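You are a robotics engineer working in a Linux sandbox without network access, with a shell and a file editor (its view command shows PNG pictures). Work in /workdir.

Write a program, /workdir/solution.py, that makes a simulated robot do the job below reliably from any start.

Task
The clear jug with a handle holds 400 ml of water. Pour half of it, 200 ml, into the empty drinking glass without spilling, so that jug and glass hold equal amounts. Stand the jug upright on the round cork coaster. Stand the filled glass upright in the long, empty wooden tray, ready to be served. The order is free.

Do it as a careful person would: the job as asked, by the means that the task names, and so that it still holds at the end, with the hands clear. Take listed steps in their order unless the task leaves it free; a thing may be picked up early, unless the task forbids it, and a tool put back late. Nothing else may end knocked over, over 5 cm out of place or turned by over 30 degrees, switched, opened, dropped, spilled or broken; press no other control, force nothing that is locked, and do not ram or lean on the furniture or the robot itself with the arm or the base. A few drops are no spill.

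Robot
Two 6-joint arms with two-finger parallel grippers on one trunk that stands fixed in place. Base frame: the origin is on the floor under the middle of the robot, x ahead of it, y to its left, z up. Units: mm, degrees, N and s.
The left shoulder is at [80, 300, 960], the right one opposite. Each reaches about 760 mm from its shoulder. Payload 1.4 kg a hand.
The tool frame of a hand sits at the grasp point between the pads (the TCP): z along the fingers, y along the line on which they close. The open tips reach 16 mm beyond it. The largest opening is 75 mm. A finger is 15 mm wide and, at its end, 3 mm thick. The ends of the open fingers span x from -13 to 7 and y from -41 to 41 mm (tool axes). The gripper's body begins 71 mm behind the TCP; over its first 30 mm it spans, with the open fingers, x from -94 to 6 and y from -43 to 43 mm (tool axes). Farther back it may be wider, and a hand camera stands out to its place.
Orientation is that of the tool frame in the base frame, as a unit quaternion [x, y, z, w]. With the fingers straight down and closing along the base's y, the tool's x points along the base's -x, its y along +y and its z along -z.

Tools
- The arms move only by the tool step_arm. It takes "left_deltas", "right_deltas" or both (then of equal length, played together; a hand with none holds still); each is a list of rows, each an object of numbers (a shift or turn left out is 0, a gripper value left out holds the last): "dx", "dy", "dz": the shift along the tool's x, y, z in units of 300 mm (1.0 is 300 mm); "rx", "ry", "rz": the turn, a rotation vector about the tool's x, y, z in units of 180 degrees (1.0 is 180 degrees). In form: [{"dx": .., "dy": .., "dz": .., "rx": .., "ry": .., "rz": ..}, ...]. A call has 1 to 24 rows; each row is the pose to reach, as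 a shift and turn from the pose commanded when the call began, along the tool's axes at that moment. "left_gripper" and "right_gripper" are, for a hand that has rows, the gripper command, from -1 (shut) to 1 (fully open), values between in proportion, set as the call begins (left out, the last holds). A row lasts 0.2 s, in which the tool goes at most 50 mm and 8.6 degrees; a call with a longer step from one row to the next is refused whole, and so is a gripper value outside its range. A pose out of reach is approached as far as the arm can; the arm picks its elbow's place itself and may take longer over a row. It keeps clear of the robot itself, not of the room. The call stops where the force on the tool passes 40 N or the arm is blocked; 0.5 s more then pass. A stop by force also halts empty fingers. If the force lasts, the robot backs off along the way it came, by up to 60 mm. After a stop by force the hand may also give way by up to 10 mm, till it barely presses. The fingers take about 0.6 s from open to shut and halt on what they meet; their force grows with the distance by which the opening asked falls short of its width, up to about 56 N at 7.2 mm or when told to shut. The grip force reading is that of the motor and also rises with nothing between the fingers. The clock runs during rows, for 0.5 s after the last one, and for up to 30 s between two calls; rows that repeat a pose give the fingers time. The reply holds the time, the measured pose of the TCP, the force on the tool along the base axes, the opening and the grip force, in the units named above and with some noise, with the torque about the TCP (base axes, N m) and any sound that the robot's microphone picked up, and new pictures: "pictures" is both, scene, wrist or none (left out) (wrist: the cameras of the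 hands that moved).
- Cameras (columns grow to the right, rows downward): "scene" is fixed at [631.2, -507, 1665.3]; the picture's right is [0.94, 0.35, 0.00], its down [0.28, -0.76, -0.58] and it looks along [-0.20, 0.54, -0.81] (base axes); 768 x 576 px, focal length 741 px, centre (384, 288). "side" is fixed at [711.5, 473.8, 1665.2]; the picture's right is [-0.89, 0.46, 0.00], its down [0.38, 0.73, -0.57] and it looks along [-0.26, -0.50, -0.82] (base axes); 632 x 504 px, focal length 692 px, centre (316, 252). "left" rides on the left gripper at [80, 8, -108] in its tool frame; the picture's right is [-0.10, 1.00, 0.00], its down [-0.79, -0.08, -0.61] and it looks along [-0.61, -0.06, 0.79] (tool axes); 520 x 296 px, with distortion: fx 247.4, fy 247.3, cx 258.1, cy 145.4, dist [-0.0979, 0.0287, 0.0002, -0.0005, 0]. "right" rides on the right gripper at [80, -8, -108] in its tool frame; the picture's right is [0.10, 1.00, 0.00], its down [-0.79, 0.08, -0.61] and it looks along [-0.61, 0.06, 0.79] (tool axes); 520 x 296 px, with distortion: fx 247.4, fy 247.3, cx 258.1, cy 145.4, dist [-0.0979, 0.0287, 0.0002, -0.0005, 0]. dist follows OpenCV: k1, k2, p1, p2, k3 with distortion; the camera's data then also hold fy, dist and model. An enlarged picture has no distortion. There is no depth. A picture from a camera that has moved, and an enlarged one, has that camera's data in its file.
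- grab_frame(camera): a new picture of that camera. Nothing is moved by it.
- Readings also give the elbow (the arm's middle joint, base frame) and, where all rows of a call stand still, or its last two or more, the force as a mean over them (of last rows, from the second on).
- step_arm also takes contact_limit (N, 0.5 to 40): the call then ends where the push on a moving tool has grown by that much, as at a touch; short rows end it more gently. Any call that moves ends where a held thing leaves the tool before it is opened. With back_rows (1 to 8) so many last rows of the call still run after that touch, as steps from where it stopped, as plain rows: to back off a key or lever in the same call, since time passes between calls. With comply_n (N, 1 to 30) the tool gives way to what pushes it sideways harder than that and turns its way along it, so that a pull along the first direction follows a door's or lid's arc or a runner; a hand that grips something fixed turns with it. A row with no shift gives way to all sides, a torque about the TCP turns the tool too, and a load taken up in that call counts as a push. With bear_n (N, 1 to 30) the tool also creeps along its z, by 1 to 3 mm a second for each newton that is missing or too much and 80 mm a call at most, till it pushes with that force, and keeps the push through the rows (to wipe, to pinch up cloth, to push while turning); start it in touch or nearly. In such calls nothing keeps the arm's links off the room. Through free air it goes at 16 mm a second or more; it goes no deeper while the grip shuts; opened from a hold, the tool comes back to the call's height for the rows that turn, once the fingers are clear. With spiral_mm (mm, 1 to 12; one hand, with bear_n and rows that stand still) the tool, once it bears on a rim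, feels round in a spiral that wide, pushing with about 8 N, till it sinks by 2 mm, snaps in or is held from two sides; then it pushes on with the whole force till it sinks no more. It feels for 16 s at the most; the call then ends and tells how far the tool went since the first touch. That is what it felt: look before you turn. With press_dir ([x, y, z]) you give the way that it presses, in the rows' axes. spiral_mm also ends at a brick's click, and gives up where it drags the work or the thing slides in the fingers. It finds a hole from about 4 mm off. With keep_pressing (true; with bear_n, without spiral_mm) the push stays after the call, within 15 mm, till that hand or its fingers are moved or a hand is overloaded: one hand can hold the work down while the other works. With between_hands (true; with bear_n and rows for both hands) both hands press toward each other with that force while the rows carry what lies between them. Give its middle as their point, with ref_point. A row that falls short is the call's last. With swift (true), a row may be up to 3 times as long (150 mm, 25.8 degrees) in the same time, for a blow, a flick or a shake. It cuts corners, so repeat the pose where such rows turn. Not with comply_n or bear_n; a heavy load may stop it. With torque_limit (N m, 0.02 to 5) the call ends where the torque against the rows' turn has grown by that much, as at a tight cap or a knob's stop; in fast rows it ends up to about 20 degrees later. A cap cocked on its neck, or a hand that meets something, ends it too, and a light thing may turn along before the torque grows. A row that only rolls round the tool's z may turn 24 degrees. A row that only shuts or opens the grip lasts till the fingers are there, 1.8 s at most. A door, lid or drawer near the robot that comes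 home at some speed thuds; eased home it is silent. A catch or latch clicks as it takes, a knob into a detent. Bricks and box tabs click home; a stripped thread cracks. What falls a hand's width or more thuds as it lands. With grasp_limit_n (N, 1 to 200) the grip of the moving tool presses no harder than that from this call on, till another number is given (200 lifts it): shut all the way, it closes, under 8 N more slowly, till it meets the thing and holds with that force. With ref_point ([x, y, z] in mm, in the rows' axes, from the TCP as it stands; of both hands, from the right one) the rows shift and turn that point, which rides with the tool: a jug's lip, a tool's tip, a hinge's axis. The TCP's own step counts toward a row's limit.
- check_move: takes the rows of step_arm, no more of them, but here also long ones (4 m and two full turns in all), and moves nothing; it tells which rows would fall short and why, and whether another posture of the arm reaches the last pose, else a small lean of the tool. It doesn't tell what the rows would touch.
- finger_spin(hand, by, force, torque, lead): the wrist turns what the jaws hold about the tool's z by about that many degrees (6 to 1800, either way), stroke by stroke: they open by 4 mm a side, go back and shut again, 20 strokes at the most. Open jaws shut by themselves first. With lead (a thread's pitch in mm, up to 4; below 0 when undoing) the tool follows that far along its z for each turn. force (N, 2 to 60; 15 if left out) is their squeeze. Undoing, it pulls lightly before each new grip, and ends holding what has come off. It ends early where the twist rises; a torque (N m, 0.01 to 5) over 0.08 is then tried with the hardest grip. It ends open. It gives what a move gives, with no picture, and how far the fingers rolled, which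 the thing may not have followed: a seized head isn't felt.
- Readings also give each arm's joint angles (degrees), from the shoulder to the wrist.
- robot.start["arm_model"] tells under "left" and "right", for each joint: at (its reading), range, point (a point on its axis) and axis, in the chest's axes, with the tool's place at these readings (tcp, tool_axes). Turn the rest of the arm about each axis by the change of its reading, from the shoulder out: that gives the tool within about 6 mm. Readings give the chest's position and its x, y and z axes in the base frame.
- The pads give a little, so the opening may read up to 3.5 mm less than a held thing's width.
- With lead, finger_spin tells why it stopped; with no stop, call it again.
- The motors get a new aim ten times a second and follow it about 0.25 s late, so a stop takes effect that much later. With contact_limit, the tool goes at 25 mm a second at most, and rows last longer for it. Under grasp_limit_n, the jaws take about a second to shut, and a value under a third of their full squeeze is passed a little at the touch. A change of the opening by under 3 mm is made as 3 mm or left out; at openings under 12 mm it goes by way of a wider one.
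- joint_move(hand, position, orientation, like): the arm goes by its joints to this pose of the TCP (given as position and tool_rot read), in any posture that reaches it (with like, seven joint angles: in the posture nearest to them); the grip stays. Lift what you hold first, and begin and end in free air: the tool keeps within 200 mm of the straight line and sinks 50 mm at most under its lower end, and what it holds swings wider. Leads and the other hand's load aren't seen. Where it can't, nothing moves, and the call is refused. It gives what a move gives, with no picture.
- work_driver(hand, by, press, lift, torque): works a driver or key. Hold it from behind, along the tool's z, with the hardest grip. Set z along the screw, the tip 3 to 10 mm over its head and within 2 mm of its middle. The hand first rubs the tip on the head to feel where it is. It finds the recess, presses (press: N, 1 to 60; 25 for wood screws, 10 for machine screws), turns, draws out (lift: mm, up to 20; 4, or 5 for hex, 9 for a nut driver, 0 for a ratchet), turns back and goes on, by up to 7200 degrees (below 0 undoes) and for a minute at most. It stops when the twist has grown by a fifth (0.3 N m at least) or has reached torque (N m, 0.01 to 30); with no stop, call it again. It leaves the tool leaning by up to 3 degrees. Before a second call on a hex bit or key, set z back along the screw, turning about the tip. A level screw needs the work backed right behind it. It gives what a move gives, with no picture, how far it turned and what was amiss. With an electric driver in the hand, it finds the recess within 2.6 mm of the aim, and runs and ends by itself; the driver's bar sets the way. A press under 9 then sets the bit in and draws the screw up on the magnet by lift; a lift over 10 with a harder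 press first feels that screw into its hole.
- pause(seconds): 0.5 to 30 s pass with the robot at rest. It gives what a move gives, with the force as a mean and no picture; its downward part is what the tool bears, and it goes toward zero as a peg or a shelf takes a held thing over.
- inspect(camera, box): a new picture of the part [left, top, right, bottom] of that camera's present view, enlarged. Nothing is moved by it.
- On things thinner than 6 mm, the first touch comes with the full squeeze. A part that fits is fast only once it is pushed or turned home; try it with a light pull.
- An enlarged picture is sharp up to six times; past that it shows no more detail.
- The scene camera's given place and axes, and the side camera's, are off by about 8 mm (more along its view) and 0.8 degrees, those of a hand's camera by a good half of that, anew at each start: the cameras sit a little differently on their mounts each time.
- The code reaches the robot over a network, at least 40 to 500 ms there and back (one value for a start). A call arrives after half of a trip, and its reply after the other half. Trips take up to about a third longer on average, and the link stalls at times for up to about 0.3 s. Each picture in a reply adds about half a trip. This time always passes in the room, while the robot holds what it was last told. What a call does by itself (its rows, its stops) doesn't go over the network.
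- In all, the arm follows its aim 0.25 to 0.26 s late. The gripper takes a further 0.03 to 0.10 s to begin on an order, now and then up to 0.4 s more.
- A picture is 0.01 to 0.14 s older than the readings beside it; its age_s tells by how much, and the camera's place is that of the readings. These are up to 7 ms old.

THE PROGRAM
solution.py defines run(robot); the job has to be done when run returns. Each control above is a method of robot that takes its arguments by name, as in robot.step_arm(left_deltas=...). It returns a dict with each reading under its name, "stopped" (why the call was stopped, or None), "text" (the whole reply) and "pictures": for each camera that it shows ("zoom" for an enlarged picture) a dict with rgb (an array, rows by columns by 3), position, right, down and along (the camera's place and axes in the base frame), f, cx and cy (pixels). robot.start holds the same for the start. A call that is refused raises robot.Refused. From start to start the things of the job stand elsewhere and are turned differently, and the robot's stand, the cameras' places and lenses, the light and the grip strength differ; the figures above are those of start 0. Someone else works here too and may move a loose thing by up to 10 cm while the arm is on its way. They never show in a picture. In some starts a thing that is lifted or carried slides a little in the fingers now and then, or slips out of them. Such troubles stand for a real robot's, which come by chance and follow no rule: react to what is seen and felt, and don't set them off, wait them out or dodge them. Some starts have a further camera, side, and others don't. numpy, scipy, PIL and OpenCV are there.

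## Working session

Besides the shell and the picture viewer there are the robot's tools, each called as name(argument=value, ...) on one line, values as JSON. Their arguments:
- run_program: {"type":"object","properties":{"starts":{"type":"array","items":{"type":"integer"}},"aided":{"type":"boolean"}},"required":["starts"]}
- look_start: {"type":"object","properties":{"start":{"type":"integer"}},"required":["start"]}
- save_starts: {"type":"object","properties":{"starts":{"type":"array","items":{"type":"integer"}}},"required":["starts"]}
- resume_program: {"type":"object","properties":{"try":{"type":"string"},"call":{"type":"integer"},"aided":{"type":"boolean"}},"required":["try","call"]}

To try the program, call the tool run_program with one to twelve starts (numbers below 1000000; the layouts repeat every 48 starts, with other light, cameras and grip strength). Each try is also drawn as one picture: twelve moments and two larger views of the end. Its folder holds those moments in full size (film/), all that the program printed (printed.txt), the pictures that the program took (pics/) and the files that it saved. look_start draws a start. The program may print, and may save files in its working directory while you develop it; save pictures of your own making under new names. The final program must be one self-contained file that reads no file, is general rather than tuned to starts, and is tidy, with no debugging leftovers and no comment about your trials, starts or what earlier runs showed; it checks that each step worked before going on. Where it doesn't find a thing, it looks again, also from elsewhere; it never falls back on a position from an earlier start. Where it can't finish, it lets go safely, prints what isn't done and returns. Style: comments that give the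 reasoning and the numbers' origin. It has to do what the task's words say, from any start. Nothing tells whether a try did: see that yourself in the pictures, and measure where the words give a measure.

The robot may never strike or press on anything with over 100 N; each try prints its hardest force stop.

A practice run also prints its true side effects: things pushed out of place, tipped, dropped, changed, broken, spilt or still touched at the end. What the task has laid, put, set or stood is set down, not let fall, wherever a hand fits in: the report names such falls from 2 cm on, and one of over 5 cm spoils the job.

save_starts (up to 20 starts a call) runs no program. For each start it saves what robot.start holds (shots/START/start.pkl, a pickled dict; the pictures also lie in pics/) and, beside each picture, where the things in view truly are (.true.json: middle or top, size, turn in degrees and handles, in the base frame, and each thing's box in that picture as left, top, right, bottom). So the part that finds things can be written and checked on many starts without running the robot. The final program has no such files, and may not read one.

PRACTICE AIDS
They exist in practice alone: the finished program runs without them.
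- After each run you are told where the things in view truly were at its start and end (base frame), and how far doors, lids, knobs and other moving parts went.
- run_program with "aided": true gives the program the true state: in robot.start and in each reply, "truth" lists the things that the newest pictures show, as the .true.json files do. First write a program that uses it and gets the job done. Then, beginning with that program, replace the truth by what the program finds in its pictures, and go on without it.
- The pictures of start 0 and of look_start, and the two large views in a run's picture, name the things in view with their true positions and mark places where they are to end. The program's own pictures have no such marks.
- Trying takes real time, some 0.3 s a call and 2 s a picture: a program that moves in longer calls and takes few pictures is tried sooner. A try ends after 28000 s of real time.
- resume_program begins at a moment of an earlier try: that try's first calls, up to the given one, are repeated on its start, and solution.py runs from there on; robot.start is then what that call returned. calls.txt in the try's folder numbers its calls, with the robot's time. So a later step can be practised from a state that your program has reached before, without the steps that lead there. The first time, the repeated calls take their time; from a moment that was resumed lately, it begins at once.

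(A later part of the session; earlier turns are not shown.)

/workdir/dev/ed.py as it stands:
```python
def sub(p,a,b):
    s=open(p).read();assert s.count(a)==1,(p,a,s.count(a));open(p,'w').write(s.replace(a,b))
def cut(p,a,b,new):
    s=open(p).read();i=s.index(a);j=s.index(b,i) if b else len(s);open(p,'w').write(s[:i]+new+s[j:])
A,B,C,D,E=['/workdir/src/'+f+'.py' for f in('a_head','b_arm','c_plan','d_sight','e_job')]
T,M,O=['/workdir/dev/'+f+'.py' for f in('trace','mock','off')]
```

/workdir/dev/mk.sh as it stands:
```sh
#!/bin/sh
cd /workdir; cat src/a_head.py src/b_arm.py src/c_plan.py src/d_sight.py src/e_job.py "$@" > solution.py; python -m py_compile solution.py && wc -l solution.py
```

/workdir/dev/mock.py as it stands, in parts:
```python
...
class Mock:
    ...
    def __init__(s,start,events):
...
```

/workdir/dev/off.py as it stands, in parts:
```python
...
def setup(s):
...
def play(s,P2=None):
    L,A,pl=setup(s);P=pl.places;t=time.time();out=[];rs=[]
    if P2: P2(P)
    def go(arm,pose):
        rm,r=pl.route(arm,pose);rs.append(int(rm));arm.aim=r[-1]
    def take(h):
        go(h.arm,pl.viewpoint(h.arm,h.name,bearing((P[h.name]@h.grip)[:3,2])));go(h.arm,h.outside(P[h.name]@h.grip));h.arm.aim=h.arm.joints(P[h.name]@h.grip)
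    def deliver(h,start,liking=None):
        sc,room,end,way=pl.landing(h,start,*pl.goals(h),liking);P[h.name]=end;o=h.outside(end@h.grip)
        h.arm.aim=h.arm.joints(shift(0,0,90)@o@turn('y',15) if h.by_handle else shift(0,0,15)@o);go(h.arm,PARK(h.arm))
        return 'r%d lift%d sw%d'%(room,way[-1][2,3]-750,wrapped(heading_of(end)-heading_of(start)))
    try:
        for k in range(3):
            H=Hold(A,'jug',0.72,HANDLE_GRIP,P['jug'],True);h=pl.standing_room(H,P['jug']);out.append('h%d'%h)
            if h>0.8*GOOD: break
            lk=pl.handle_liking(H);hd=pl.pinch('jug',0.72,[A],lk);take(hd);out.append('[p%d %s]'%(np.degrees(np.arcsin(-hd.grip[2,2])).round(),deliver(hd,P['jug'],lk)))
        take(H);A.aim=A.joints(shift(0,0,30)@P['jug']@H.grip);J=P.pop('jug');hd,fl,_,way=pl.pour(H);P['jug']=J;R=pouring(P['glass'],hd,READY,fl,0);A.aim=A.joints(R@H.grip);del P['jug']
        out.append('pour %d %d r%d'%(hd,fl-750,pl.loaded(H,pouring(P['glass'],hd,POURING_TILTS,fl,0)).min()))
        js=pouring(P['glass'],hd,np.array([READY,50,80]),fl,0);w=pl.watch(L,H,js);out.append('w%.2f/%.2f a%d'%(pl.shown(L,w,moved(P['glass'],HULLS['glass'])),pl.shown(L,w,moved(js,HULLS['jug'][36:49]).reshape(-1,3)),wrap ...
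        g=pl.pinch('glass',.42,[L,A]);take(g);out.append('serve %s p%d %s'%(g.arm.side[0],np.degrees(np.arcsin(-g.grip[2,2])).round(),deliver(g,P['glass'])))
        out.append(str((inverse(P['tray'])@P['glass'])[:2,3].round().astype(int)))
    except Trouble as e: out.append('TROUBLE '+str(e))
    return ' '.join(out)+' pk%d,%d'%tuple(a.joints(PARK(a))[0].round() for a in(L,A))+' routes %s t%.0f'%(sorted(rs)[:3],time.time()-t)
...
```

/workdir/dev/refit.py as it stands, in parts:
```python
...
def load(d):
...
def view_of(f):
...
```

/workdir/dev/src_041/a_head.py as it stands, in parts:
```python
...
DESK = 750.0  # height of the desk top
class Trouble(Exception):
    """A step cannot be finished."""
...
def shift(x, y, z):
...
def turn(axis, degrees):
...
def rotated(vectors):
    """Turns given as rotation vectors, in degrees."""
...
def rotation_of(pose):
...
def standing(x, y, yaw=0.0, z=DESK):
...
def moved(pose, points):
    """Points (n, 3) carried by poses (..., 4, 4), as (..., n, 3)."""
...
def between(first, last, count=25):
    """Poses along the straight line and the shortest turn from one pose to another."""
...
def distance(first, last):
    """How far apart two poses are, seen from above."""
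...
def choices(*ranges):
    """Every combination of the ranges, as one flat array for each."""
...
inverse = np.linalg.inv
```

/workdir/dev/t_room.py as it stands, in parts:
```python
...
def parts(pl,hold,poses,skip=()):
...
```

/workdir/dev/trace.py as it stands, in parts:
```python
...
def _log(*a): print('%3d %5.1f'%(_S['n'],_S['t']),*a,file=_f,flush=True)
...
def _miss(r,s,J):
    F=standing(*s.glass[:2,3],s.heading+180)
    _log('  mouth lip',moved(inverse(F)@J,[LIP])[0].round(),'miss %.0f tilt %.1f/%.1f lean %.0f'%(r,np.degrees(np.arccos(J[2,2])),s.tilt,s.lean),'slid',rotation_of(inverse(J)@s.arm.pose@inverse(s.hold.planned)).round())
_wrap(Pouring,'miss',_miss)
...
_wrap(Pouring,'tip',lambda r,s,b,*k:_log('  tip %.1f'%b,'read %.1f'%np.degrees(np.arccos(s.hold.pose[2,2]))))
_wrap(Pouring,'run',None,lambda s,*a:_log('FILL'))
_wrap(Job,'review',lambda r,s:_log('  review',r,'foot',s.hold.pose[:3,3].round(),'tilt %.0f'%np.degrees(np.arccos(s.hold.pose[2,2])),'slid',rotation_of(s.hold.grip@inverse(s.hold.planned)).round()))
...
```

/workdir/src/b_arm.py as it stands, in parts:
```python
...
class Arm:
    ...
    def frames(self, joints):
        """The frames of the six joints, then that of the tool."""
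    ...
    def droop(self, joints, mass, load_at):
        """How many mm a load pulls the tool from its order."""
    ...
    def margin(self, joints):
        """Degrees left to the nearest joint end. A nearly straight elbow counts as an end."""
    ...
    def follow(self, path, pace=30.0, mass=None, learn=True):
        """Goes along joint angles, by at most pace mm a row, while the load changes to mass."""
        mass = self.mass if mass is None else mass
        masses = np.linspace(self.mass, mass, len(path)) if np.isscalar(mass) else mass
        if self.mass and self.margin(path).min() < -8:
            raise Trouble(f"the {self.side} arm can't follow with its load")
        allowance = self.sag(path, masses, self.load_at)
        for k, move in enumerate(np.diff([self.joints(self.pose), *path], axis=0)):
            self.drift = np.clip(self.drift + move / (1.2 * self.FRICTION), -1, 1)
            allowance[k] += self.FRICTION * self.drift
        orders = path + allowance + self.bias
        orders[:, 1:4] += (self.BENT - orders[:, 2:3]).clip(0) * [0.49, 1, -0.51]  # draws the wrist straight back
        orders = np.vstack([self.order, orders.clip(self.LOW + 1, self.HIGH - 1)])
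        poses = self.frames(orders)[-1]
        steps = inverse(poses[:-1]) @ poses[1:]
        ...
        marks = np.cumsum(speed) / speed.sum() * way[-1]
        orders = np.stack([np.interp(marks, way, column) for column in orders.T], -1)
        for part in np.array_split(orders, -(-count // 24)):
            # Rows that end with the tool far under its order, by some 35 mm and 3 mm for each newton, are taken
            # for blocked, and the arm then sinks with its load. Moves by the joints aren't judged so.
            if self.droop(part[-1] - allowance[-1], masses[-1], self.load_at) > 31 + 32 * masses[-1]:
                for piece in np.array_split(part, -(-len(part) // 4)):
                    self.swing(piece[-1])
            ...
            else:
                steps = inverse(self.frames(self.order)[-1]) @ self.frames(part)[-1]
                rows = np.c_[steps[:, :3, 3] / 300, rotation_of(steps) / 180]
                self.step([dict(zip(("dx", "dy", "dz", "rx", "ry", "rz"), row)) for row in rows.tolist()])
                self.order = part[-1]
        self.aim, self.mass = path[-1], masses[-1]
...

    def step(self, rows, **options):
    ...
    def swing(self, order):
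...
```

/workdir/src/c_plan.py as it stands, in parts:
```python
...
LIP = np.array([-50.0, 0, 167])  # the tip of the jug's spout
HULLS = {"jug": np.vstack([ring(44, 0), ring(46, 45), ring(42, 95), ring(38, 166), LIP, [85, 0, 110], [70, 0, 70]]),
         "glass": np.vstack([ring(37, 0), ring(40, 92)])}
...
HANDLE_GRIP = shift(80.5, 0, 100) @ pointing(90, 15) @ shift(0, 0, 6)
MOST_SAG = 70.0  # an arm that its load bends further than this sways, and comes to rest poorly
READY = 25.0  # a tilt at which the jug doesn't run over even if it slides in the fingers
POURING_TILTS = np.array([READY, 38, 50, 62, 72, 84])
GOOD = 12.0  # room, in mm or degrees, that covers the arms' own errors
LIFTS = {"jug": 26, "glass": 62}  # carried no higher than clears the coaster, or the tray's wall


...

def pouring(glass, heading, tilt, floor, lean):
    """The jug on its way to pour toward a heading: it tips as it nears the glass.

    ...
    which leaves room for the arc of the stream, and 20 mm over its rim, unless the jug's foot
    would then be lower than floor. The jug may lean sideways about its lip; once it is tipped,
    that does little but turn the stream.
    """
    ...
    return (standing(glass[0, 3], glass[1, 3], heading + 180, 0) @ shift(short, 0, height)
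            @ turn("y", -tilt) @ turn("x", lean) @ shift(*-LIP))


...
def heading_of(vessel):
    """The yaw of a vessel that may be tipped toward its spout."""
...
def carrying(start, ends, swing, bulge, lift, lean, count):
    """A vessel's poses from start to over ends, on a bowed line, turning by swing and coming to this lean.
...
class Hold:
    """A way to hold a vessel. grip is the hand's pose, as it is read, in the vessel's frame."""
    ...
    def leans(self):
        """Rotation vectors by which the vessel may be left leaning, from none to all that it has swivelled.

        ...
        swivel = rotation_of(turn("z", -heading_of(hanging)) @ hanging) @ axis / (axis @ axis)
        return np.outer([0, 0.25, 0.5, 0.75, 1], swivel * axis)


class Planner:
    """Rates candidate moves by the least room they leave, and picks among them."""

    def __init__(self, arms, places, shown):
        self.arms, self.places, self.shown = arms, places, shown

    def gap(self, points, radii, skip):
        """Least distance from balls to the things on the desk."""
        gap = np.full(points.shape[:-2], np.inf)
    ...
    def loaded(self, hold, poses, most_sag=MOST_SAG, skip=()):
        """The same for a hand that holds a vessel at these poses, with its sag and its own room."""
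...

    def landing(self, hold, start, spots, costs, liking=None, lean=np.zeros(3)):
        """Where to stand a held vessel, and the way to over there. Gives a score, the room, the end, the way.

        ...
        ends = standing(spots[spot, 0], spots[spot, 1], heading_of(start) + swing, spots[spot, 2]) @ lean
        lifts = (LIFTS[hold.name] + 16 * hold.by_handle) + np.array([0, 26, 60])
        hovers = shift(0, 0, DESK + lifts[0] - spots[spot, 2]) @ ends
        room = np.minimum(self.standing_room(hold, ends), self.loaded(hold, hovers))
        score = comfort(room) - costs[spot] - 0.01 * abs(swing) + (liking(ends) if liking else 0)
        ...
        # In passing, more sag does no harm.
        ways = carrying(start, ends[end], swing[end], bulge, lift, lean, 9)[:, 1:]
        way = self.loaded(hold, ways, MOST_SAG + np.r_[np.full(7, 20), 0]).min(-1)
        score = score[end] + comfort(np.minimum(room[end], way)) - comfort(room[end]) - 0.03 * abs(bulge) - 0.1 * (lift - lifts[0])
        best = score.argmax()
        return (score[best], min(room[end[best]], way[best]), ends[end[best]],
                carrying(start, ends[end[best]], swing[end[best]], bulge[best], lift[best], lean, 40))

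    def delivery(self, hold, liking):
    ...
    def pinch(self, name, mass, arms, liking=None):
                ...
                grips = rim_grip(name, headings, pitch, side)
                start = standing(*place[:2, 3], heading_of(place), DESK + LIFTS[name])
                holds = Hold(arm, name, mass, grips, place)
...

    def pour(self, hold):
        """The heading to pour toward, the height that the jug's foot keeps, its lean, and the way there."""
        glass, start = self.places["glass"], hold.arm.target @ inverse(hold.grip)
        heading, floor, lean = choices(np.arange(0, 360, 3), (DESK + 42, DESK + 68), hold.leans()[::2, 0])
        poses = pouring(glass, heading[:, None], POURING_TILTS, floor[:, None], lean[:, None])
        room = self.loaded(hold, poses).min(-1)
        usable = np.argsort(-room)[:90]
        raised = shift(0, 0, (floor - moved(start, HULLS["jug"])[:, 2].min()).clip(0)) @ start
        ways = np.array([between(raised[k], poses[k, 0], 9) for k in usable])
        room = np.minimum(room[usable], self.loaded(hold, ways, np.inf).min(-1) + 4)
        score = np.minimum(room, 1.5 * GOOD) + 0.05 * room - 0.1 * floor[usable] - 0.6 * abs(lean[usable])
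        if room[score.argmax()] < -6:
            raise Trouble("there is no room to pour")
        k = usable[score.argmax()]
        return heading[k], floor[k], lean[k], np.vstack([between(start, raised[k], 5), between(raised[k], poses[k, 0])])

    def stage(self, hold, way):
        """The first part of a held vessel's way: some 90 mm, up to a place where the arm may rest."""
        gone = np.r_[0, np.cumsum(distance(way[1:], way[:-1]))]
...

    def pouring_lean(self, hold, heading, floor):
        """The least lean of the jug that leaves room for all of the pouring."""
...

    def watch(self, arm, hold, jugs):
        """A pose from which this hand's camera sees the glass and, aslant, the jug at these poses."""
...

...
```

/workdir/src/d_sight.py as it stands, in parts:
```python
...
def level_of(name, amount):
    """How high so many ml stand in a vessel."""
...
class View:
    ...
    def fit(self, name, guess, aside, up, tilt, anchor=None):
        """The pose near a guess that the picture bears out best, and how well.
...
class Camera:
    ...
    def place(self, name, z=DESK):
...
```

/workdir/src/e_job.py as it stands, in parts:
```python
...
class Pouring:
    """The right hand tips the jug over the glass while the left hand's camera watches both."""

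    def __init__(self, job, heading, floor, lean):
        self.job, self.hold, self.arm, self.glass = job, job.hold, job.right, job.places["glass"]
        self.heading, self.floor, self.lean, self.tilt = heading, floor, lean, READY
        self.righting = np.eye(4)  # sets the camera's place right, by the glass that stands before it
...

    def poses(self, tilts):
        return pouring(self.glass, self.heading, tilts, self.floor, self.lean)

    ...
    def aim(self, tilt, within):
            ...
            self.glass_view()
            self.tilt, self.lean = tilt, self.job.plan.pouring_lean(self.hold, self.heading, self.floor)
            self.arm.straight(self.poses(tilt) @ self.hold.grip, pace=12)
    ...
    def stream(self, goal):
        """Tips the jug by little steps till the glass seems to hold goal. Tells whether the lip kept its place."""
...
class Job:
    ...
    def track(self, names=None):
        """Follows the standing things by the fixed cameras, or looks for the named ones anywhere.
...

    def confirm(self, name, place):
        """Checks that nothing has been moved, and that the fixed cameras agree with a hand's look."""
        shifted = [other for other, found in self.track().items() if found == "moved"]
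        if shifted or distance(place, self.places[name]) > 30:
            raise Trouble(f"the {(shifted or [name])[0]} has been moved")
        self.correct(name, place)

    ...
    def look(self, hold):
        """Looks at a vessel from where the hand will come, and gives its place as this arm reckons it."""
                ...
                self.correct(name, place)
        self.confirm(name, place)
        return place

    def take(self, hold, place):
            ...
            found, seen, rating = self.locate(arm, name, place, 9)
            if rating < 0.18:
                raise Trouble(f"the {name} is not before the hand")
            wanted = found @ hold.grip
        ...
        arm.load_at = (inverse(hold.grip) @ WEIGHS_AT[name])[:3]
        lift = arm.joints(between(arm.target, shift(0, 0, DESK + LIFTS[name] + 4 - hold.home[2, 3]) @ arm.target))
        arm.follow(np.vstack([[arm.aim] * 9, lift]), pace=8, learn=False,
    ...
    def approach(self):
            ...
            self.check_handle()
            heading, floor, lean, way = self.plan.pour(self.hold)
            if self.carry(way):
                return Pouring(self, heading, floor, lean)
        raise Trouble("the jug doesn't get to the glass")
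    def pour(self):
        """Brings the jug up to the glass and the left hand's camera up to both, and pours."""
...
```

```bash
cd /workdir/dev; cat > t_5.py <<'E'
exec(open('/workdir/dev/t_room.py').read().split("if __name__=='__main__':\n    L")[0])
L,A,pl=setup(5);P=pl.places;J=P.pop('jug');P['glass']=standing(450,38);P['coaster']=standing(304,-155)
H=Hold(A,'jug',0.72,HANDLE_GRIP,J,True)
for slid in ([0,0,0],[10,1,-12],[10,1,0],[0,1,-12],[0,1,12]):
    H.grip=shift(*HANDLE_GRIP[:3,3])@rotated(np.array(slid,float))@shift(*-HANDLE_GRIP[:3,3])@HANDLE_GRIP
    hd=np.arange(60,120,3);print(slid)
    for lean in H.leans()[::2,0]:
        poses=pouring(P['glass'],hd[:,None],POURING_TILTS,DESK+42,lean);r=pl.loaded(H,poses).min(-1);k=r.argmax()
        p=parts(pl,H,poses[k]);print('  lean %.0f'%lean,hd[k],r[k].round(),{n:p[n].min(-1) if n=='furn' else p[n] for n in('margin','mload','sag','furn','gap','own')})
    print(p['joints'][[0,-1]])
E
python t_5.py; cd ..; grep -h "mouth" runs/04[5-7]*/log.txt | awk '/\/56.0/' | sed 's/.*slid//' | awk 'NR%3==0' | tr '\n' ' ' | tr -s ' '
```

```text
[0, 0, 0]
  lean -0 90 16.0 {'margin': array([33., 39., 32., 27., 23., 20.]), 'mload': array([35., 37., 30., 25., 22., 19.]), 'sag': array([16., 25., 33., 38., 41., 44.]), 'furn': array([60., 69., 83., 91., 92., 94.]), 'gap': array([101., 116.,  97.,  81.,  87.,  93.]), 'own': array([57., 46., 33., 20., 20., 20.])}
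  lean -0 90 16.0 {'margin': array([33., 39., 32., 27., 23., 20.]), 'mload': array([35., 37., 30., 25., 22., 19.]), 'sag': array([16., 25., 33., 38., 41., 44.]), 'furn': array([60., 69., 83., 91., 92., 94.]), 'gap': array([101., 116.,  97.,  81.,  87.,  93.]), 'own': array([57., 46., 33., 20., 20., 20.])}
  lean -0 90 16.0 {'margin': array([33., 39., 32., 27., 23., 20.]), 'mload': array([35., 37., 30., 25., 22., 19.]), 'sag': array([16., 25., 33., 38., 41., 44.]), 'furn': array([60., 69., 83., 91., 92., 94.]), 'gap': array([101., 116.,  97.,  81.,  87.,  93.]), 'own': array([57., 46., 33., 20., 20., 20.])}
[[ 36.  80. 128. -30. -41. -14.]
 [ 53.  57. 103. -42. -68. -80.]]
[10, 1, -12]
  lean -0 117 -10.0 {'margin': array([14., 10.,  5., -1., -2., -2.]), 'mload': array([  5.,   1.,  -4., -10., -10., -10.]), 'sag': array([-1.,  1.,  5.,  7.,  9., 11.]), 'furn': array([75., 90., 95., 89., 88., 86.]), 'gap': array([104., 111.,  92.,  77.,  81.,  85.]), 'own': array([57., 46., 33., 20., 20., 20.])}
  lean -5 108 -8.0 {'margin': array([21., 16., 10.,  1., -0., -2.]), 'mload': array([12.,  8.,  2., -6., -7., -8.]), 'sag': array([ 7., 13., 19., 23., 25., 26.]), 'furn': array([75., 79., 88., 79., 78., 76.]), 'gap': array([86., 98., 93., 77., 82., 85.]), 'own': array([58., 46., 33., 20., 20., 20.])}
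  lean -10 111 -7.0 {'margin': array([31., 25., 17.,  7.,  3., -1.]), 'mload': array([22., 17., 10., -0., -3., -7.]), 'sag': array([ 7., 13., 19., 24., 26., 28.]), 'furn': array([77., 79., 87., 87., 83., 77.]), 'gap': array([ 96., 107.,  93.,  77.,  82.,  85.]), 'own': array([58., 47., 33., 20., 20., 20.])}
[[ 29.  70. 123. -44. -24. -21.]
 [ 48.  52. 114. -76. -42. -90.]]
[10, 1, 0]
  lean -0 78 15.0 {'margin': array([23., 25., 21., 19., 17., 15.]), 'mload': array([16., 21., 20., 18., 17., 15.]), 'sag': array([30., 37., 42., 45., 47., 47.]), 'furn': array([51., 63., 80., 92., 93., 95.]), 'gap': array([ 80., 100.,  98.,  82.,  88.,  95.]), 'own': array([57., 46., 33., 20., 20., 20.])}
  lean -5 87 20.0 {'margin': array([28., 34., 30., 26., 24., 21.]), 'mload': array([25., 29., 29., 25., 23., 20.]), 'sag': array([20., 28., 35., 40., 43., 44.]), 'furn': array([52., 62., 76., 89., 92., 93.]), 'gap': array([ 90., 109.,  98.,  83.,  88.,  95.]), 'own': array([58., 46., 33., 20., 20., 20.])}
  lean -10 90 18.0 {'margin': array([31., 37., 30., 26., 22., 19.]), 'mload': array([33., 36., 29., 24., 21., 18.]), 'sag': array([19., 28., 35., 40., 43., 45.]), 'furn': array([57., 65., 78., 91., 92., 94.]), 'gap': array([100., 118.,  99.,  83.,  88.,  95.]), 'own': array([58., 47., 33., 20., 20., 20.])}
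[[ 37.  82. 130. -29. -42. -12.]
 [ 55.  58. 105. -42. -69. -79.]]
[0, 1, -12]
  lean 0 111 -4.0 {'margin': array([33., 27., 20., 10.,  6.,  1.]), 'mload': array([24., 19., 12.,  3., -1., -4.]), 'sag': array([ 4., 10., 16., 21., 23., 26.]), 'furn': array([83., 85., 92., 95., 93., 86.]), 'gap': array([ 99., 109.,  93.,  75.,  79.,  83.]), 'own': array([57., 46., 33., 20., 20., 20.])}
  lean 0 111 -4.0 {'margin': array([33., 27., 20.,  9.,  6.,  1.]), 'mload': array([24., 19., 12.,  3., -1., -4.]), 'sag': array([ 4., 10., 16., 21., 23., 26.]), 'furn': array([83., 85., 92., 95., 93., 86.]), 'gap': array([ 99., 109.,  93.,  75.,  79.,  83.]), 'own': array([57., 46., 33., 20., 20., 20.])}
  lean 0 111 -4.0 {'margin': array([33., 27., 19.,  9.,  6.,  1.]), 'mload': array([24., 19., 12.,  2., -1., -4.]), 'sag': array([ 4., 10., 16., 21., 23., 25.]), 'furn': array([83., 85., 92., 95., 93., 86.]), 'gap': array([ 99., 109.,  93.,  75.,  79.,  83.]), 'own': array([57., 46., 33., 20., 20., 20.])}
[[ 28.  69. 120. -41. -24. -20.]
 [ 47.  51. 111. -73. -42. -89.]]
[0, 1, 12]
  lean -0 84 13.0 {'margin': array([31., 39., 36., 30., 25., 19.]), 'mload': array([33., 41., 33., 26., 21., 14.]), 'sag': array([13., 23., 31., 36., 38., 38.]), 'furn': array([53., 68., 82., 92., 91., 92.]), 'gap': array([112., 123., 104.,  88.,  93., 100.]), 'own': array([57., 46., 33., 20., 20., 20.])}
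  lean -0 84 13.0 {'margin': array([31., 39., 36., 30., 25., 19.]), 'mload': array([33., 41., 33., 26., 21., 14.]), 'sag': array([13., 23., 31., 36., 38., 38.]), 'furn': array([53., 68., 82., 92., 91., 92.]), 'gap': array([112., 123., 104.,  88.,  93., 100.]), 'own': array([57., 46., 33., 20., 20., 20.])}
  lean -0 84 13.0 {'margin': array([31., 39., 36., 30., 25., 19.]), 'mload': array([33., 41., 33., 26., 21., 14.]), 'sag': array([13., 23., 31., 37., 38., 38.]), 'furn': array([53., 68., 82., 92., 91., 92.]), 'gap': array([112., 123., 104.,  88.,  93., 100.]), 'own': array([57., 46., 33., 20., 20., 20.])}
[[ 36.  88. 130. -20. -35. -11.]
 [ 54.  62.  90.  13. -69. -48.]]
 [ 2. -5. -2.] [ 2. -3. 0.] [ 5. 1. -1.] [14. 3. -7.] [ 1. 4. -7.] [ 1. -2. -3.] [11. 10. 2.] [ 2. -0. -4.] [ 6. 3. -1.] [7. 8. 4.] [ 4. 3. -1.] [ 2. 0. -12.] [ 7. 3. -7.] [ 8. 0. -10.] 
```

```bash
cd /workdir; grep -n -B6 -A6 "STOP" runs/047_start26/log.txt | grep -v " fit " | cut -c1-200; cat dev/refit.py; grep -h -E "STOP" runs/04[5-7]*/log.txt | cut -c1-150
```

```text
837-337 510.8   track coaster still [ 376 -213] 2 tray still [734 -97] 2 jug still [ 381 -212] 2 glass still [420  79] 2 off [ 8  4 -3] [ -3  31 -17]
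838-339 520.3   closing at [-0.  1. -1.]
839-341 523.2   relaxed [ 1. -1.  1.]
840-342 527.8 took 7.5
841-342 527.8 DELIVER
842:343 529.8 !! STOP  row 3 (right hand): the arm was blocked
843-345 532.4     swing 38
844-345 532.4 TROUBLE the right arm stopped: stopped in row 3 (right hand): the ar
845-345 532.4 CLEAR
846-345 532.4 DELIVER
"""helpers: load logged fits of a run with their pictures"""
import sys,pickle,glob,json
for f in('a_head','b_arm','c_plan','d_sight'): exec(open(f'/workdir/src/{f}.py').read())
np.set_printoptions(precision=1,suppress=True,linewidth=200,legacy='1.25')
_N={'jug':'water jug','glass':'tumbler','coaster':'coaster','tray':'string tray'}
def load(d):
    Z=dict(zip([int(l.split()[0]) for l in open(d+'/calls.txt') if 'inspect' in l],sorted(glob.glob(d+'/pics/*_zoom.png'),key=lambda f:int(f.split('/')[-1].split('_')[0]))))
    F=pickle.load(open(d+'/fits.pkl','rb'))
    for f in F: f['file']=Z.get(f['n'])
    return F
def view_of(f):
    p=json.load(open(f['file'][:-4]+'.json'));p['rgb']=cv2.imread(f['file'])[...,::-1].copy();p['position']=np.array(p['position'])
    v=View(p);v.camera=f['camera'].copy();v.free=np.unpackbits(f['free'])[:v.free.size].reshape(v.free.shape);return v
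def err(name,pose,truth):
    for t in truth:
        if t['name']==_N[name] and 'centre' in t:
            c=moved(pose,[{'jug':[18,0,84],'glass':[0,0,46],'coaster':[0,0,3],'tray':[0,0,20]}[name]])[0]
            return 'err %s tilt %.0f/%s'%((c-t['centre']).round().astype(int),np.degrees(np.arccos(min(1,pose[2,2]))),t['tilt'])+(' yaw %.0f'%wrapped(heading_of(pose)-t['yaw']) if name=='jug' else '')
    return ''
def draw(v,name,poses,size=None):
    im=v.rgb[...,::-1].clip(0,255).astype(np.uint8).copy()
    for P,c in zip(poses,[(0,255,0),(0,0,255),(255,0,255)]):
        for l in outline(name,v.eye(P),3):
            for u in v.pixels(P,l): cv2.circle(im,tuple(int(round(x)) for x in u),1,c,-1)
    return im
 35  52.8 !! STOP  row 11 (right hand): the held thing left the tool
241 334.1 !! STOP  row 13 (left hand): the held thing left the tool
190 239.4 !! STOP  row 6 (left hand): the held thing left the tool
343 529.8 !! STOP  row 3 (right hand): the arm was blocked
```

```bash
cd /workdir; sed -n '340,346p' runs/047_start26/calls.txt | cut -c1-420; awk '$1>=325 && $1<=372' runs/047_start26/log.txt | grep -v " fit " | cut -c1-170
```

```text
340 521.7 s step_arm
341 523.2 s step_arm
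342 527.8 s step_arm
343 529.8 s step_arm
344 531.3 s pause
345 532.4 s joint_move
346 534.1 s step_arm
327 494.4   track coaster still [ 383 -220] 2 tray still [ 740 -104] 2 jug still [ 387 -218] 2 glass still [426  71] 2 off [13 -4 -4] [  3  25 -20]
327 494.4 TAKE glass right pitch 26
331 506.5   locate glass 0.29 [ 5  4 17] err [-3 20 23] tilt 0/0
334 510.8   locate glass 0.21 [-3 -4  2] err [-5 16 25] tilt 0/0
337 510.8   track coaster still [ 376 -213] 2 tray still [734 -97] 2 jug still [ 381 -212] 2 glass still [420  79] 2 off [ 8  4 -3] [ -3  31 -17]
339 520.3   closing at [-0.  1. -1.]
341 523.2   relaxed [ 1. -1.  1.]
342 527.8 took 7.5
342 527.8 DELIVER
343 529.8 !! STOP  row 3 (right hand): the arm was blocked
345 532.4     swing 38
345 532.4 TROUBLE the right arm stopped: stopped in row 3 (right hand): the ar
345 532.4 CLEAR
345 532.4 DELIVER
351 534.1   track coaster None [ 377 -210] 2 tray still [734 -94] 2 jug still [ 381 -209] 2 off [ 8  6 -3] [ -2  35 -16]
351 534.1   review True foot [401.  70. 782.] tilt 6 slid [-4. -1. -0.]
351 534.1   landing room 17 [734. -94. 754.] lift 62 lean 0
358 544.7   track coaster still [ 377 -210] 2 tray still [734 -94] 2 jug still [ 381 -209] 2 off [ 8  6 -3] [ -3  35 -16]
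358 544.7   review True foot [478.  33. 811.] tilt 7 slid [-5. -3. -1.]
359 551.8     swing 45
360 553.0     swing 41
361 554.1     swing 42
368 554.1   track coaster still [ 377 -210] 2 tray still [734 -94] 2 jug still [ 381 -209] 2 off [ 8  6 -3] [ -3  35 -16]
368 554.1   review True foot [569. -10. 810.] tilt 4 slid [-6. -4. -1.]
369 562.9     swing 45
370 564.2     swing 44
371 565.4     swing 45
```

```bash
cd /workdir; cat > dev/t_false.py <<'E'
exec(open('/workdir/dev/refit.py').read())
rng=np.random.default_rng(1);R={'jug':[],'glass':[]};TR={'jug':[],'glass':[]}
for d in sorted(glob.glob('/workdir/runs/047_*')):
    F=[f for f in load(d) if f['cam'] in('left','right') and f['args'][0]==9 and f['args'][1]==11]
    seen=set()
    for f in F:
        TR[f['name']].append(f['rating'])
        if (f['name']) in seen: continue
        seen.add(f['name']);v=view_of(f);v.level=level_of('glass',200) if f['name']=='glass' else None
        for k in range(4):
            a=rng.uniform(0,6.28);r=rng.uniform(45,100);g=shift(r*np.cos(a),r*np.sin(a),0)@f['pose']
            p,rt=v.fit(f['name'],g,*f['args'])
            R[f['name']].append((rt,distance(p,f['pose']),distance(p,g)))
for n in R:
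    a=np.array(R[n]);w=a[(a[:,1]>12)];print(n,len(a),'false',len(w),np.sort(w[:,0])[::-1][:14].round(2).tolist(),'true low',np.sort(TR[n])[:14].round(2).tolist(),len(TR[n]))
E
python dev/t_false.py
```

```text
jug 48 false 46 [0.3, 0.27, 0.24, 0.22, 0.21, 0.21, 0.21, 0.2, 0.2, 0.18, 0.18, 0.17, 0.16, 0.14] true low [0.23, 0.25, 0.26, 0.31, 0.31, 0.32, 0.32, 0.32, 0.32, 0.33, 0.33, 0.33, 0.33, 0.33] 42
glass 44 false 42 [0.3, 0.22, 0.18, 0.17, 0.16, 0.15, 0.15, 0.15, 0.14, 0.14, 0.14, 0.14, 0.13, 0.1] true low [0.15, 0.16, 0.16, 0.17, 0.21, 0.21, 0.22, 0.23, 0.24, 0.25, 0.27, 0.27, 0.28, 0.29] 22
```

```bash
cd /workdir; cp -r src dev/src_047; python - <<'E'
exec(open('dev/ed.py').read())
# arm: joint ends only; true distance under the order
sub(B,'''        if self.mass and self.margin(path).min() < -8:
''','''        if self.mass and np.maximum(self.LOW - path, path - self.HIGH).max() > 8:  # the load would be tipped
''')
sub(B,'''        orders = np.stack([np.interp(marks, way, column) for column in orders.T], -1)
        for part in np.array_split(orders, -(-count // 24)):
            # Rows that end with the tool far under its order, by some 35 mm and 3 mm for each newton, are taken
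            # for blocked, and the arm then sinks with its load. Moves by the joints aren't judged so.
            if self.droop(part[-1] - allowance[-1], masses[-1], self.load_at) > 31 + 32 * masses[-1]:
''','''        orders, aims = (np.stack([np.interp(marks, way, column) for column in joints.T], -1)
                        for joints in (orders, np.vstack([self.aim, path])))
        under = np.linalg.norm((self.frames(orders)[-1] - self.frames(aims)[-1])[:, :3, 3], axis=1)
        for rows in np.array_split(np.arange(count), -(-count // 24)):
            part = orders[rows]
            # Rows that end with the tool far under its order, by some 33 mm and 3 mm for each newton, are taken
            # for blocked, and the arm then sinks with its load. Moves by the joints aren't judged so.
            if masses[-1] and under[rows[-1]] > 29 + 32 * masses[-1]:
''')
sub(B,'''                rows = np.c_[steps[:, :3, 3] / 300, rotation_of(steps) / 180]
                self.step([dict(zip(("dx", "dy", "dz", "rx", "ry", "rz"), row)) for row in rows.tolist()])
''','''                deltas = np.c_[steps[:, :3, 3] / 300, rotation_of(steps) / 180]
                self.step([dict(zip(("dx", "dy", "dz", "rx", "ry", "rz"), row)) for row in deltas.tolist()])
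''')
# low carry
sub(C,'''LIFTS = {"jug": 26, "glass": 62}  # carried no higher than clears the coaster, or the tray's wall
''','''LIFT = 26.0  # vessels are carried low, 20 mm over the coaster, so that one that slips out stays on its feet
OVER_TRAY = 62.0  # the same over the tray's wall
''')
sub(C,'''    def landing(self''','''    def cleared(self, name, poses):
        """Poses of the glass, raised by a ramp to pass over the tray's wall where its foot is within 20 mm of it."""
        if name != "glass":
            return poses
        local = abs(moved(inverse(self.places["tray"]), poses[..., None, :3, 3])[..., 0, :2])
        away = np.linalg.norm((local - [125, 65]).clip(0), axis=-1) - 37
        return shift(0, 0, (DESK + OVER_TRAY - (away - 20).clip(0) - poses[..., 2, 3]).clip(0)) @ poses

    def landing(self''')
sub(C,'''        lifts = (LIFTS[hold.name] + 16 * hold.by_handle) + np.array([0, 26, 60])
        hovers = shift(0, 0, DESK + lifts[0] - spots[spot, 2]) @ ends
''','''        lifts = LIFT + 16 * hold.by_handle + np.array([0, 26, 60])
        hovers = self.cleared(hold.name, shift(0, 0, DESK + lifts[0] - spots[spot, 2]) @ ends)
''')
sub(C,'''        ways = carrying(start, ends[end], swing[end], bulge, lift, lean, 9)[:, 1:]
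        way = self.loaded(hold, ways, MOST_SAG + np.r_[np.full(7, 20), 0]).min(-1)
''','''        ways = self.cleared(hold.name, carrying(start, ends[end], swing[end], bulge, lift, lean, 41))
        way = self.loaded(hold, ways[:, 5::5], MOST_SAG + np.r_[np.full(7, 20), 0]).min(-1)
''')
sub(C,'''        return (score[best], min(room[end[best]], way[best]), ends[end[best]],
                carrying(start, ends[end[best]], swing[end[best]], bulge[best], lift[best], lean, 40))
''','''        return score[best], min(room[end[best]], way[best]), ends[end[best]], ways[best]
''')
sub(C,'''start = standing(*place[:2, 3], heading_of(place), DESK + LIFTS[name])''','''start = self.cleared(name, standing(*place[:2, 3], heading_of(place), DESK + LIFT))''')
sub(E,'DESK + LIFTS[name] + 4','DESK + LIFT + 4')
# twist
sub(C,'def pouring(glass, heading, tilt, floor, lean):','def pouring(glass, heading, tilt, floor, slant):')
sub(C,'''The jug may lean sideways about its lip; once it is tipped,
    that does little but turn the stream.''','''slant turns the jug about its lip.''')
sub(C,'''@ turn("y", -tilt) @ turn("x", lean) @ shift(*-LIP))''','''@ turn("y", -tilt) @ slant @ shift(*-LIP))''')
sub(C,'''        return np.outer([0, 0.25, 0.5, 0.75, 1], swivel * axis)
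''','''        return np.outer([0, 0.25, 0.5, 0.75, 1], swivel * axis)

    def slants(self):
        """Turns by which the jug may be off square while it pours, to spare the wrist, and their sizes.

        A sideways lean does little but turn the stream. With a twist about the jug's axis the spout, which
        juts out, still is the lowest point of the rim.
        """
        lean, twist = choices(self.leans()[::2, 0], (0, 5, 10))
        return turn("x", lean) @ turn("z", twist), abs(lean) + twist
''')
cut(C,'    def pour(self, hold):','    def stage(self','''    def pour(self, hold):
        """The heading to pour toward, the height that the jug's foot keeps, its slant, and the way there."""
        glass, start = self.places["glass"], hold.arm.target @ inverse(hold.grip)
        slants, sizes = hold.slants()
        heading, floor, slant = choices(np.arange(30, 240, 3), (DESK + 42, DESK + 68), np.arange(len(slants)))
        poses = pouring(glass, heading[:, None], POURING_TILTS, floor[:, None], slants[slant, None])
        room, cost = self.loaded(hold, poses).min(-1), 0.1 * floor + 0.6 * sizes[slant]
        usable = np.argsort(0.5 * cost - room)[:90]
        raised = shift(0, 0, (floor - moved(start, HULLS["jug"])[:, 2].min()).clip(0)) @ start
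        ways = np.array([between(raised[k], poses[k, 0], 9) for k in usable])
        room = np.minimum(room[usable], self.loaded(hold, ways, np.inf).min(-1) + 4)
        score = np.minimum(room, 1.5 * GOOD) + 0.05 * room - cost[usable]
        if room[score.argmax()] < -6:
            raise Trouble("there is no room to pour")
        k = usable[score.argmax()]
        return heading[k], floor[k], slants[slant[k]], np.vstack([between(start, raised[k], 5), between(raised[k], poses[k, 0])])

''')
cut(C,'    def pouring_lean(self','    def watch(self','''    def pouring_slant(self, hold, heading, floor):
        """The least slant of the jug that leaves room for all of the pouring."""
        slants, sizes = hold.slants()
        room = self.loaded(hold, pouring(self.places["glass"], heading, POURING_TILTS, floor, slants[:, None])).min(-1)
        if room.max() < -8:
            raise Trouble("there is no room left to pour")
        return slants[(np.minimum(room, GOOD) - 0.3 * sizes).argmax()]

''')
sub(E,'def __init__(self, job, heading, floor, lean):','def __init__(self, job, heading, floor, slant):')
sub(E,'self.heading, self.floor, self.lean, self.tilt = heading, floor, lean, READY','self.heading, self.floor, self.slant, self.tilt = heading, floor, slant, READY')
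sub(E,'tilts, self.floor, self.lean)','tilts, self.floor, self.slant)')
sub(E,'self.tilt, self.lean = tilt, self.job.plan.pouring_lean(','self.tilt, self.slant = tilt, self.job.plan.pouring_slant(')
sub(E,'heading, floor, lean, way = self.plan.pour','heading, floor, slant, way = self.plan.pour')
sub(E,'return Pouring(self, heading, floor, lean)','return Pouring(self, heading, floor, slant)')
sub(T,"tilt %.1f/%.1f lean %.0f'%(r,np.degrees(np.arccos(J[2,2])),s.tilt,s.lean)","tilt %.1f/%.1f slant %s'%(r,np.degrees(np.arccos(J[2,2])),s.tilt,rotation_of(s.slant).round())")
sub(T,"lambda s,*a:_log('FILL'))","lambda s,*a:_log('FILL',s.heading))")
# close look
sub(E,'''    def confirm(self, name, place):
        """Checks that nothing has been moved, and that the fixed cameras agree with a hand's look."""
        shifted = [other for other, found in self.track().items() if found == "moved"]
        if shifted or distance(place, self.places[name]) > 30:
            raise Trouble(f"the {(shifted or [name])[0]} has been moved")
''','''    def confirm(self, name, place, rating):
        """Checks that nothing has been moved, and that the fixed cameras agree with a hand's look."""
        found = self.track()
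        shifted = [other for other in found if found[other] == "moved"]
        if shifted or distance(place, self.places[name]) > 30:
            raise Trouble(f"the {(shifted or [name])[0]} has been moved")
        if rating < 0.18 and not found[name]:  # stray lines reach that rating, so it takes a second witness
            raise Trouble(f"the {name} is not surely before the hand")
''')
sub(E,'''        self.confirm(name, place)
        return place''','''        self.confirm(name, place, rating)
        return place''')
sub(E,'''        self.confirm(name, place)
        self.inside''','''        self.confirm(name, place, rating)
        self.inside''')
sub(E,'''            if rating < 0.18:
                raise Trouble(f"the {name} is not before''','''            if rating < 0.11:
                raise Trouble(f"the {name} is not before''')
s=open(O).read().replace("hd,fl,_,way=pl.pour(H)","hd,fl,sl,way=pl.pour(H)").replace("READY,fl,0)","READY,fl,sl)").replace("POURING_TILTS,fl,0)","POURING_TILTS,fl,sl)").replace("80]),fl,0)","80]),fl,sl)").replace("out.append('pour %d %d r%d'%(hd,fl-750,","out.append('pour %d %d t%d r%d'%(hd,fl-750,rotation_of(sl)[2].round(),");open(O,'w').write(s)
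E
grep -n "lean\|LIFTS" dev/mock.py; dev/mk.sh dev/trace.py; cd dev; cat > t_5.py <<'E'
exec(open('/workdir/dev/t_room.py').read().split("if __name__=='__main__':\n    L")[0])
L,A,pl=setup(5);P=pl.places;J=P.pop('jug');P['coaster']=standing(304,-155);J=standing(304,-155,-60,756)
H=Hold(A,'jug',0.72,HANDLE_GRIP,J,True)
for g in ((450,38),(400,-60),(520,-100),(380,80)):
  P['glass']=standing(*g)
  for slid in ([0,0,0],[10,1,-12],[2,1,-7],[20,1,-5],[0,1,12]):
    H.grip=shift(*HANDLE_GRIP[:3,3])@rotated(np.array(slid,float))@shift(*-HANDLE_GRIP[:3,3])@HANDLE_GRIP
    A.aim=A.joints(shift(0,0,26)@J@HANDLE_GRIP);t=time.time()
    try:
        hd,fl,sl,way=pl.pour(H);print(g,slid,hd,fl,rotation_of(sl),pl.loaded(H,pouring(P['glass'],hd,POURING_TILTS,fl,sl)).min().round(),rotation_of(pl.pouring_slant(H,hd,fl)),'%.1f'%(time.time()-t))
    except Trouble as e: print(g,slid,e)
E
python t_5.py
```

```text
1714 solution.py
(450, 38) [0, 0, 0] there is no room to pour
(450, 38) [10, 1, -12] there is no room to pour
(450, 38) [2, 1, -7] there is no room to pour
(450, 38) [20, 1, -5] there is no room to pour
(450, 38) [0, 1, 12] there is no room to pour
(400, -60) [0, 0, 0] there is no room to pour
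(400, -60) [10, 1, -12] there is no room to pour
(400, -60) [2, 1, -7] there is no room to pour
(400, -60) [20, 1, -5] there is no room to pour
(400, -60) [0, 1, 12] there is no room to pour
(520, -100) [0, 0, 0] there is no room to pour
(520, -100) [10, 1, -12] there is no room to pour
(520, -100) [2, 1, -7] there is no room to pour
(520, -100) [20, 1, -5] there is no room to pour
(520, -100) [0, 1, 12] there is no room to pour
(380, 80) [0, 0, 0] there is no room to pour
(380, 80) [10, 1, -12] there is no room to pour
(380, 80) [2, 1, -7] there is no room to pour
(380, 80) [20, 1, -5] there is no room to pour
(380, 80) [0, 1, 12] there is no room to pour
```

```bash
cd /workdir/dev; sed -i "s/^for g in/ys=np.arange(0,360,5);J=standing(304,-155,ys[pl.standing_room(H,standing(304,-155,ys,756)).argmax()],756);print(heading_of(J))\nfor g in/" t_5.py; python t_5.py
```

```text
-24.999999999999986
(450, 38) [0, 0, 0] 90 792.0 [-0.  0.  0.] 16.0 [0. 0. 0.] 0.2
(450, 38) [10, 1, -12] 87 792.0 [-5.  0. 10.] 20.0 [ 0.  0. 10.] 0.2
(450, 38) [2, 1, -7] 87 792.0 [0. 0. 5.] 19.0 [0. 0. 5.] 0.1
(450, 38) [20, 1, -5] 87 818.0 [-10.   0.   5.] 19.0 [-10.   0.   5.] 0.1
(450, 38) [0, 1, 12] 84 792.0 [0. 0. 0.] 13.0 [0. 0. 0.] 0.2
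(400, -60) [0, 0, 0] 99 792.0 [0. 0. 0.] 8.0 [0. 0. 0.] 0.2
(400, -60) [10, 1, -12] 96 792.0 [-10.   1.  10.] 8.0 [-10.   1.  10.] 0.2
(400, -60) [2, 1, -7] 93 792.0 [ 0.  0. 10.] 11.0 [-2.  0. 10.] 0.2
(400, -60) [20, 1, -5] 165 818.0 [0. 0. 5.] 8.0 [ 0.  0. 10.] 0.2
(400, -60) [0, 1, 12] 99 792.0 [0. 0. 0.] 7.0 [-0.  0.  0.] 0.2
(520, -100) [0, 0, 0] 72 792.0 [-0.  0.  0.] 18.0 [0. 0. 0.] 0.2
(520, -100) [10, 1, -12] 69 792.0 [-5.  0. 10.] 19.0 [-5.  0. 10.] 0.2
(520, -100) [2, 1, -7] 72 792.0 [0. 0. 5.] 18.0 [0. 0. 5.] 0.2
(520, -100) [20, 1, -5] 72 818.0 [-10.   0.   5.] 16.0 [-10.   0.   5.] 0.2
(520, -100) [0, 1, 12] 66 792.0 [0. 0. 0.] 13.0 [0. 0. 0.] 0.2
(380, 80) [0, 0, 0] 102 792.0 [-0.  0.  0.] 14.0 [0. 0. 0.] 0.2
(380, 80) [10, 1, -12] 99 792.0 [-5.  0. 10.] 17.0 [-5.  0. 10.] 0.2
(380, 80) [2, 1, -7] 99 792.0 [0. 0. 5.] 18.0 [0. 0. 5.] 0.2
(380, 80) [20, 1, -5] 183 792.0 [0. 0. 0.] 4.0 [0. 0. 0.] 0.2
(380, 80) [0, 1, 12] 96 792.0 [0. 0. 0.] 11.0 [-0.  0.  0.] 0.2
```

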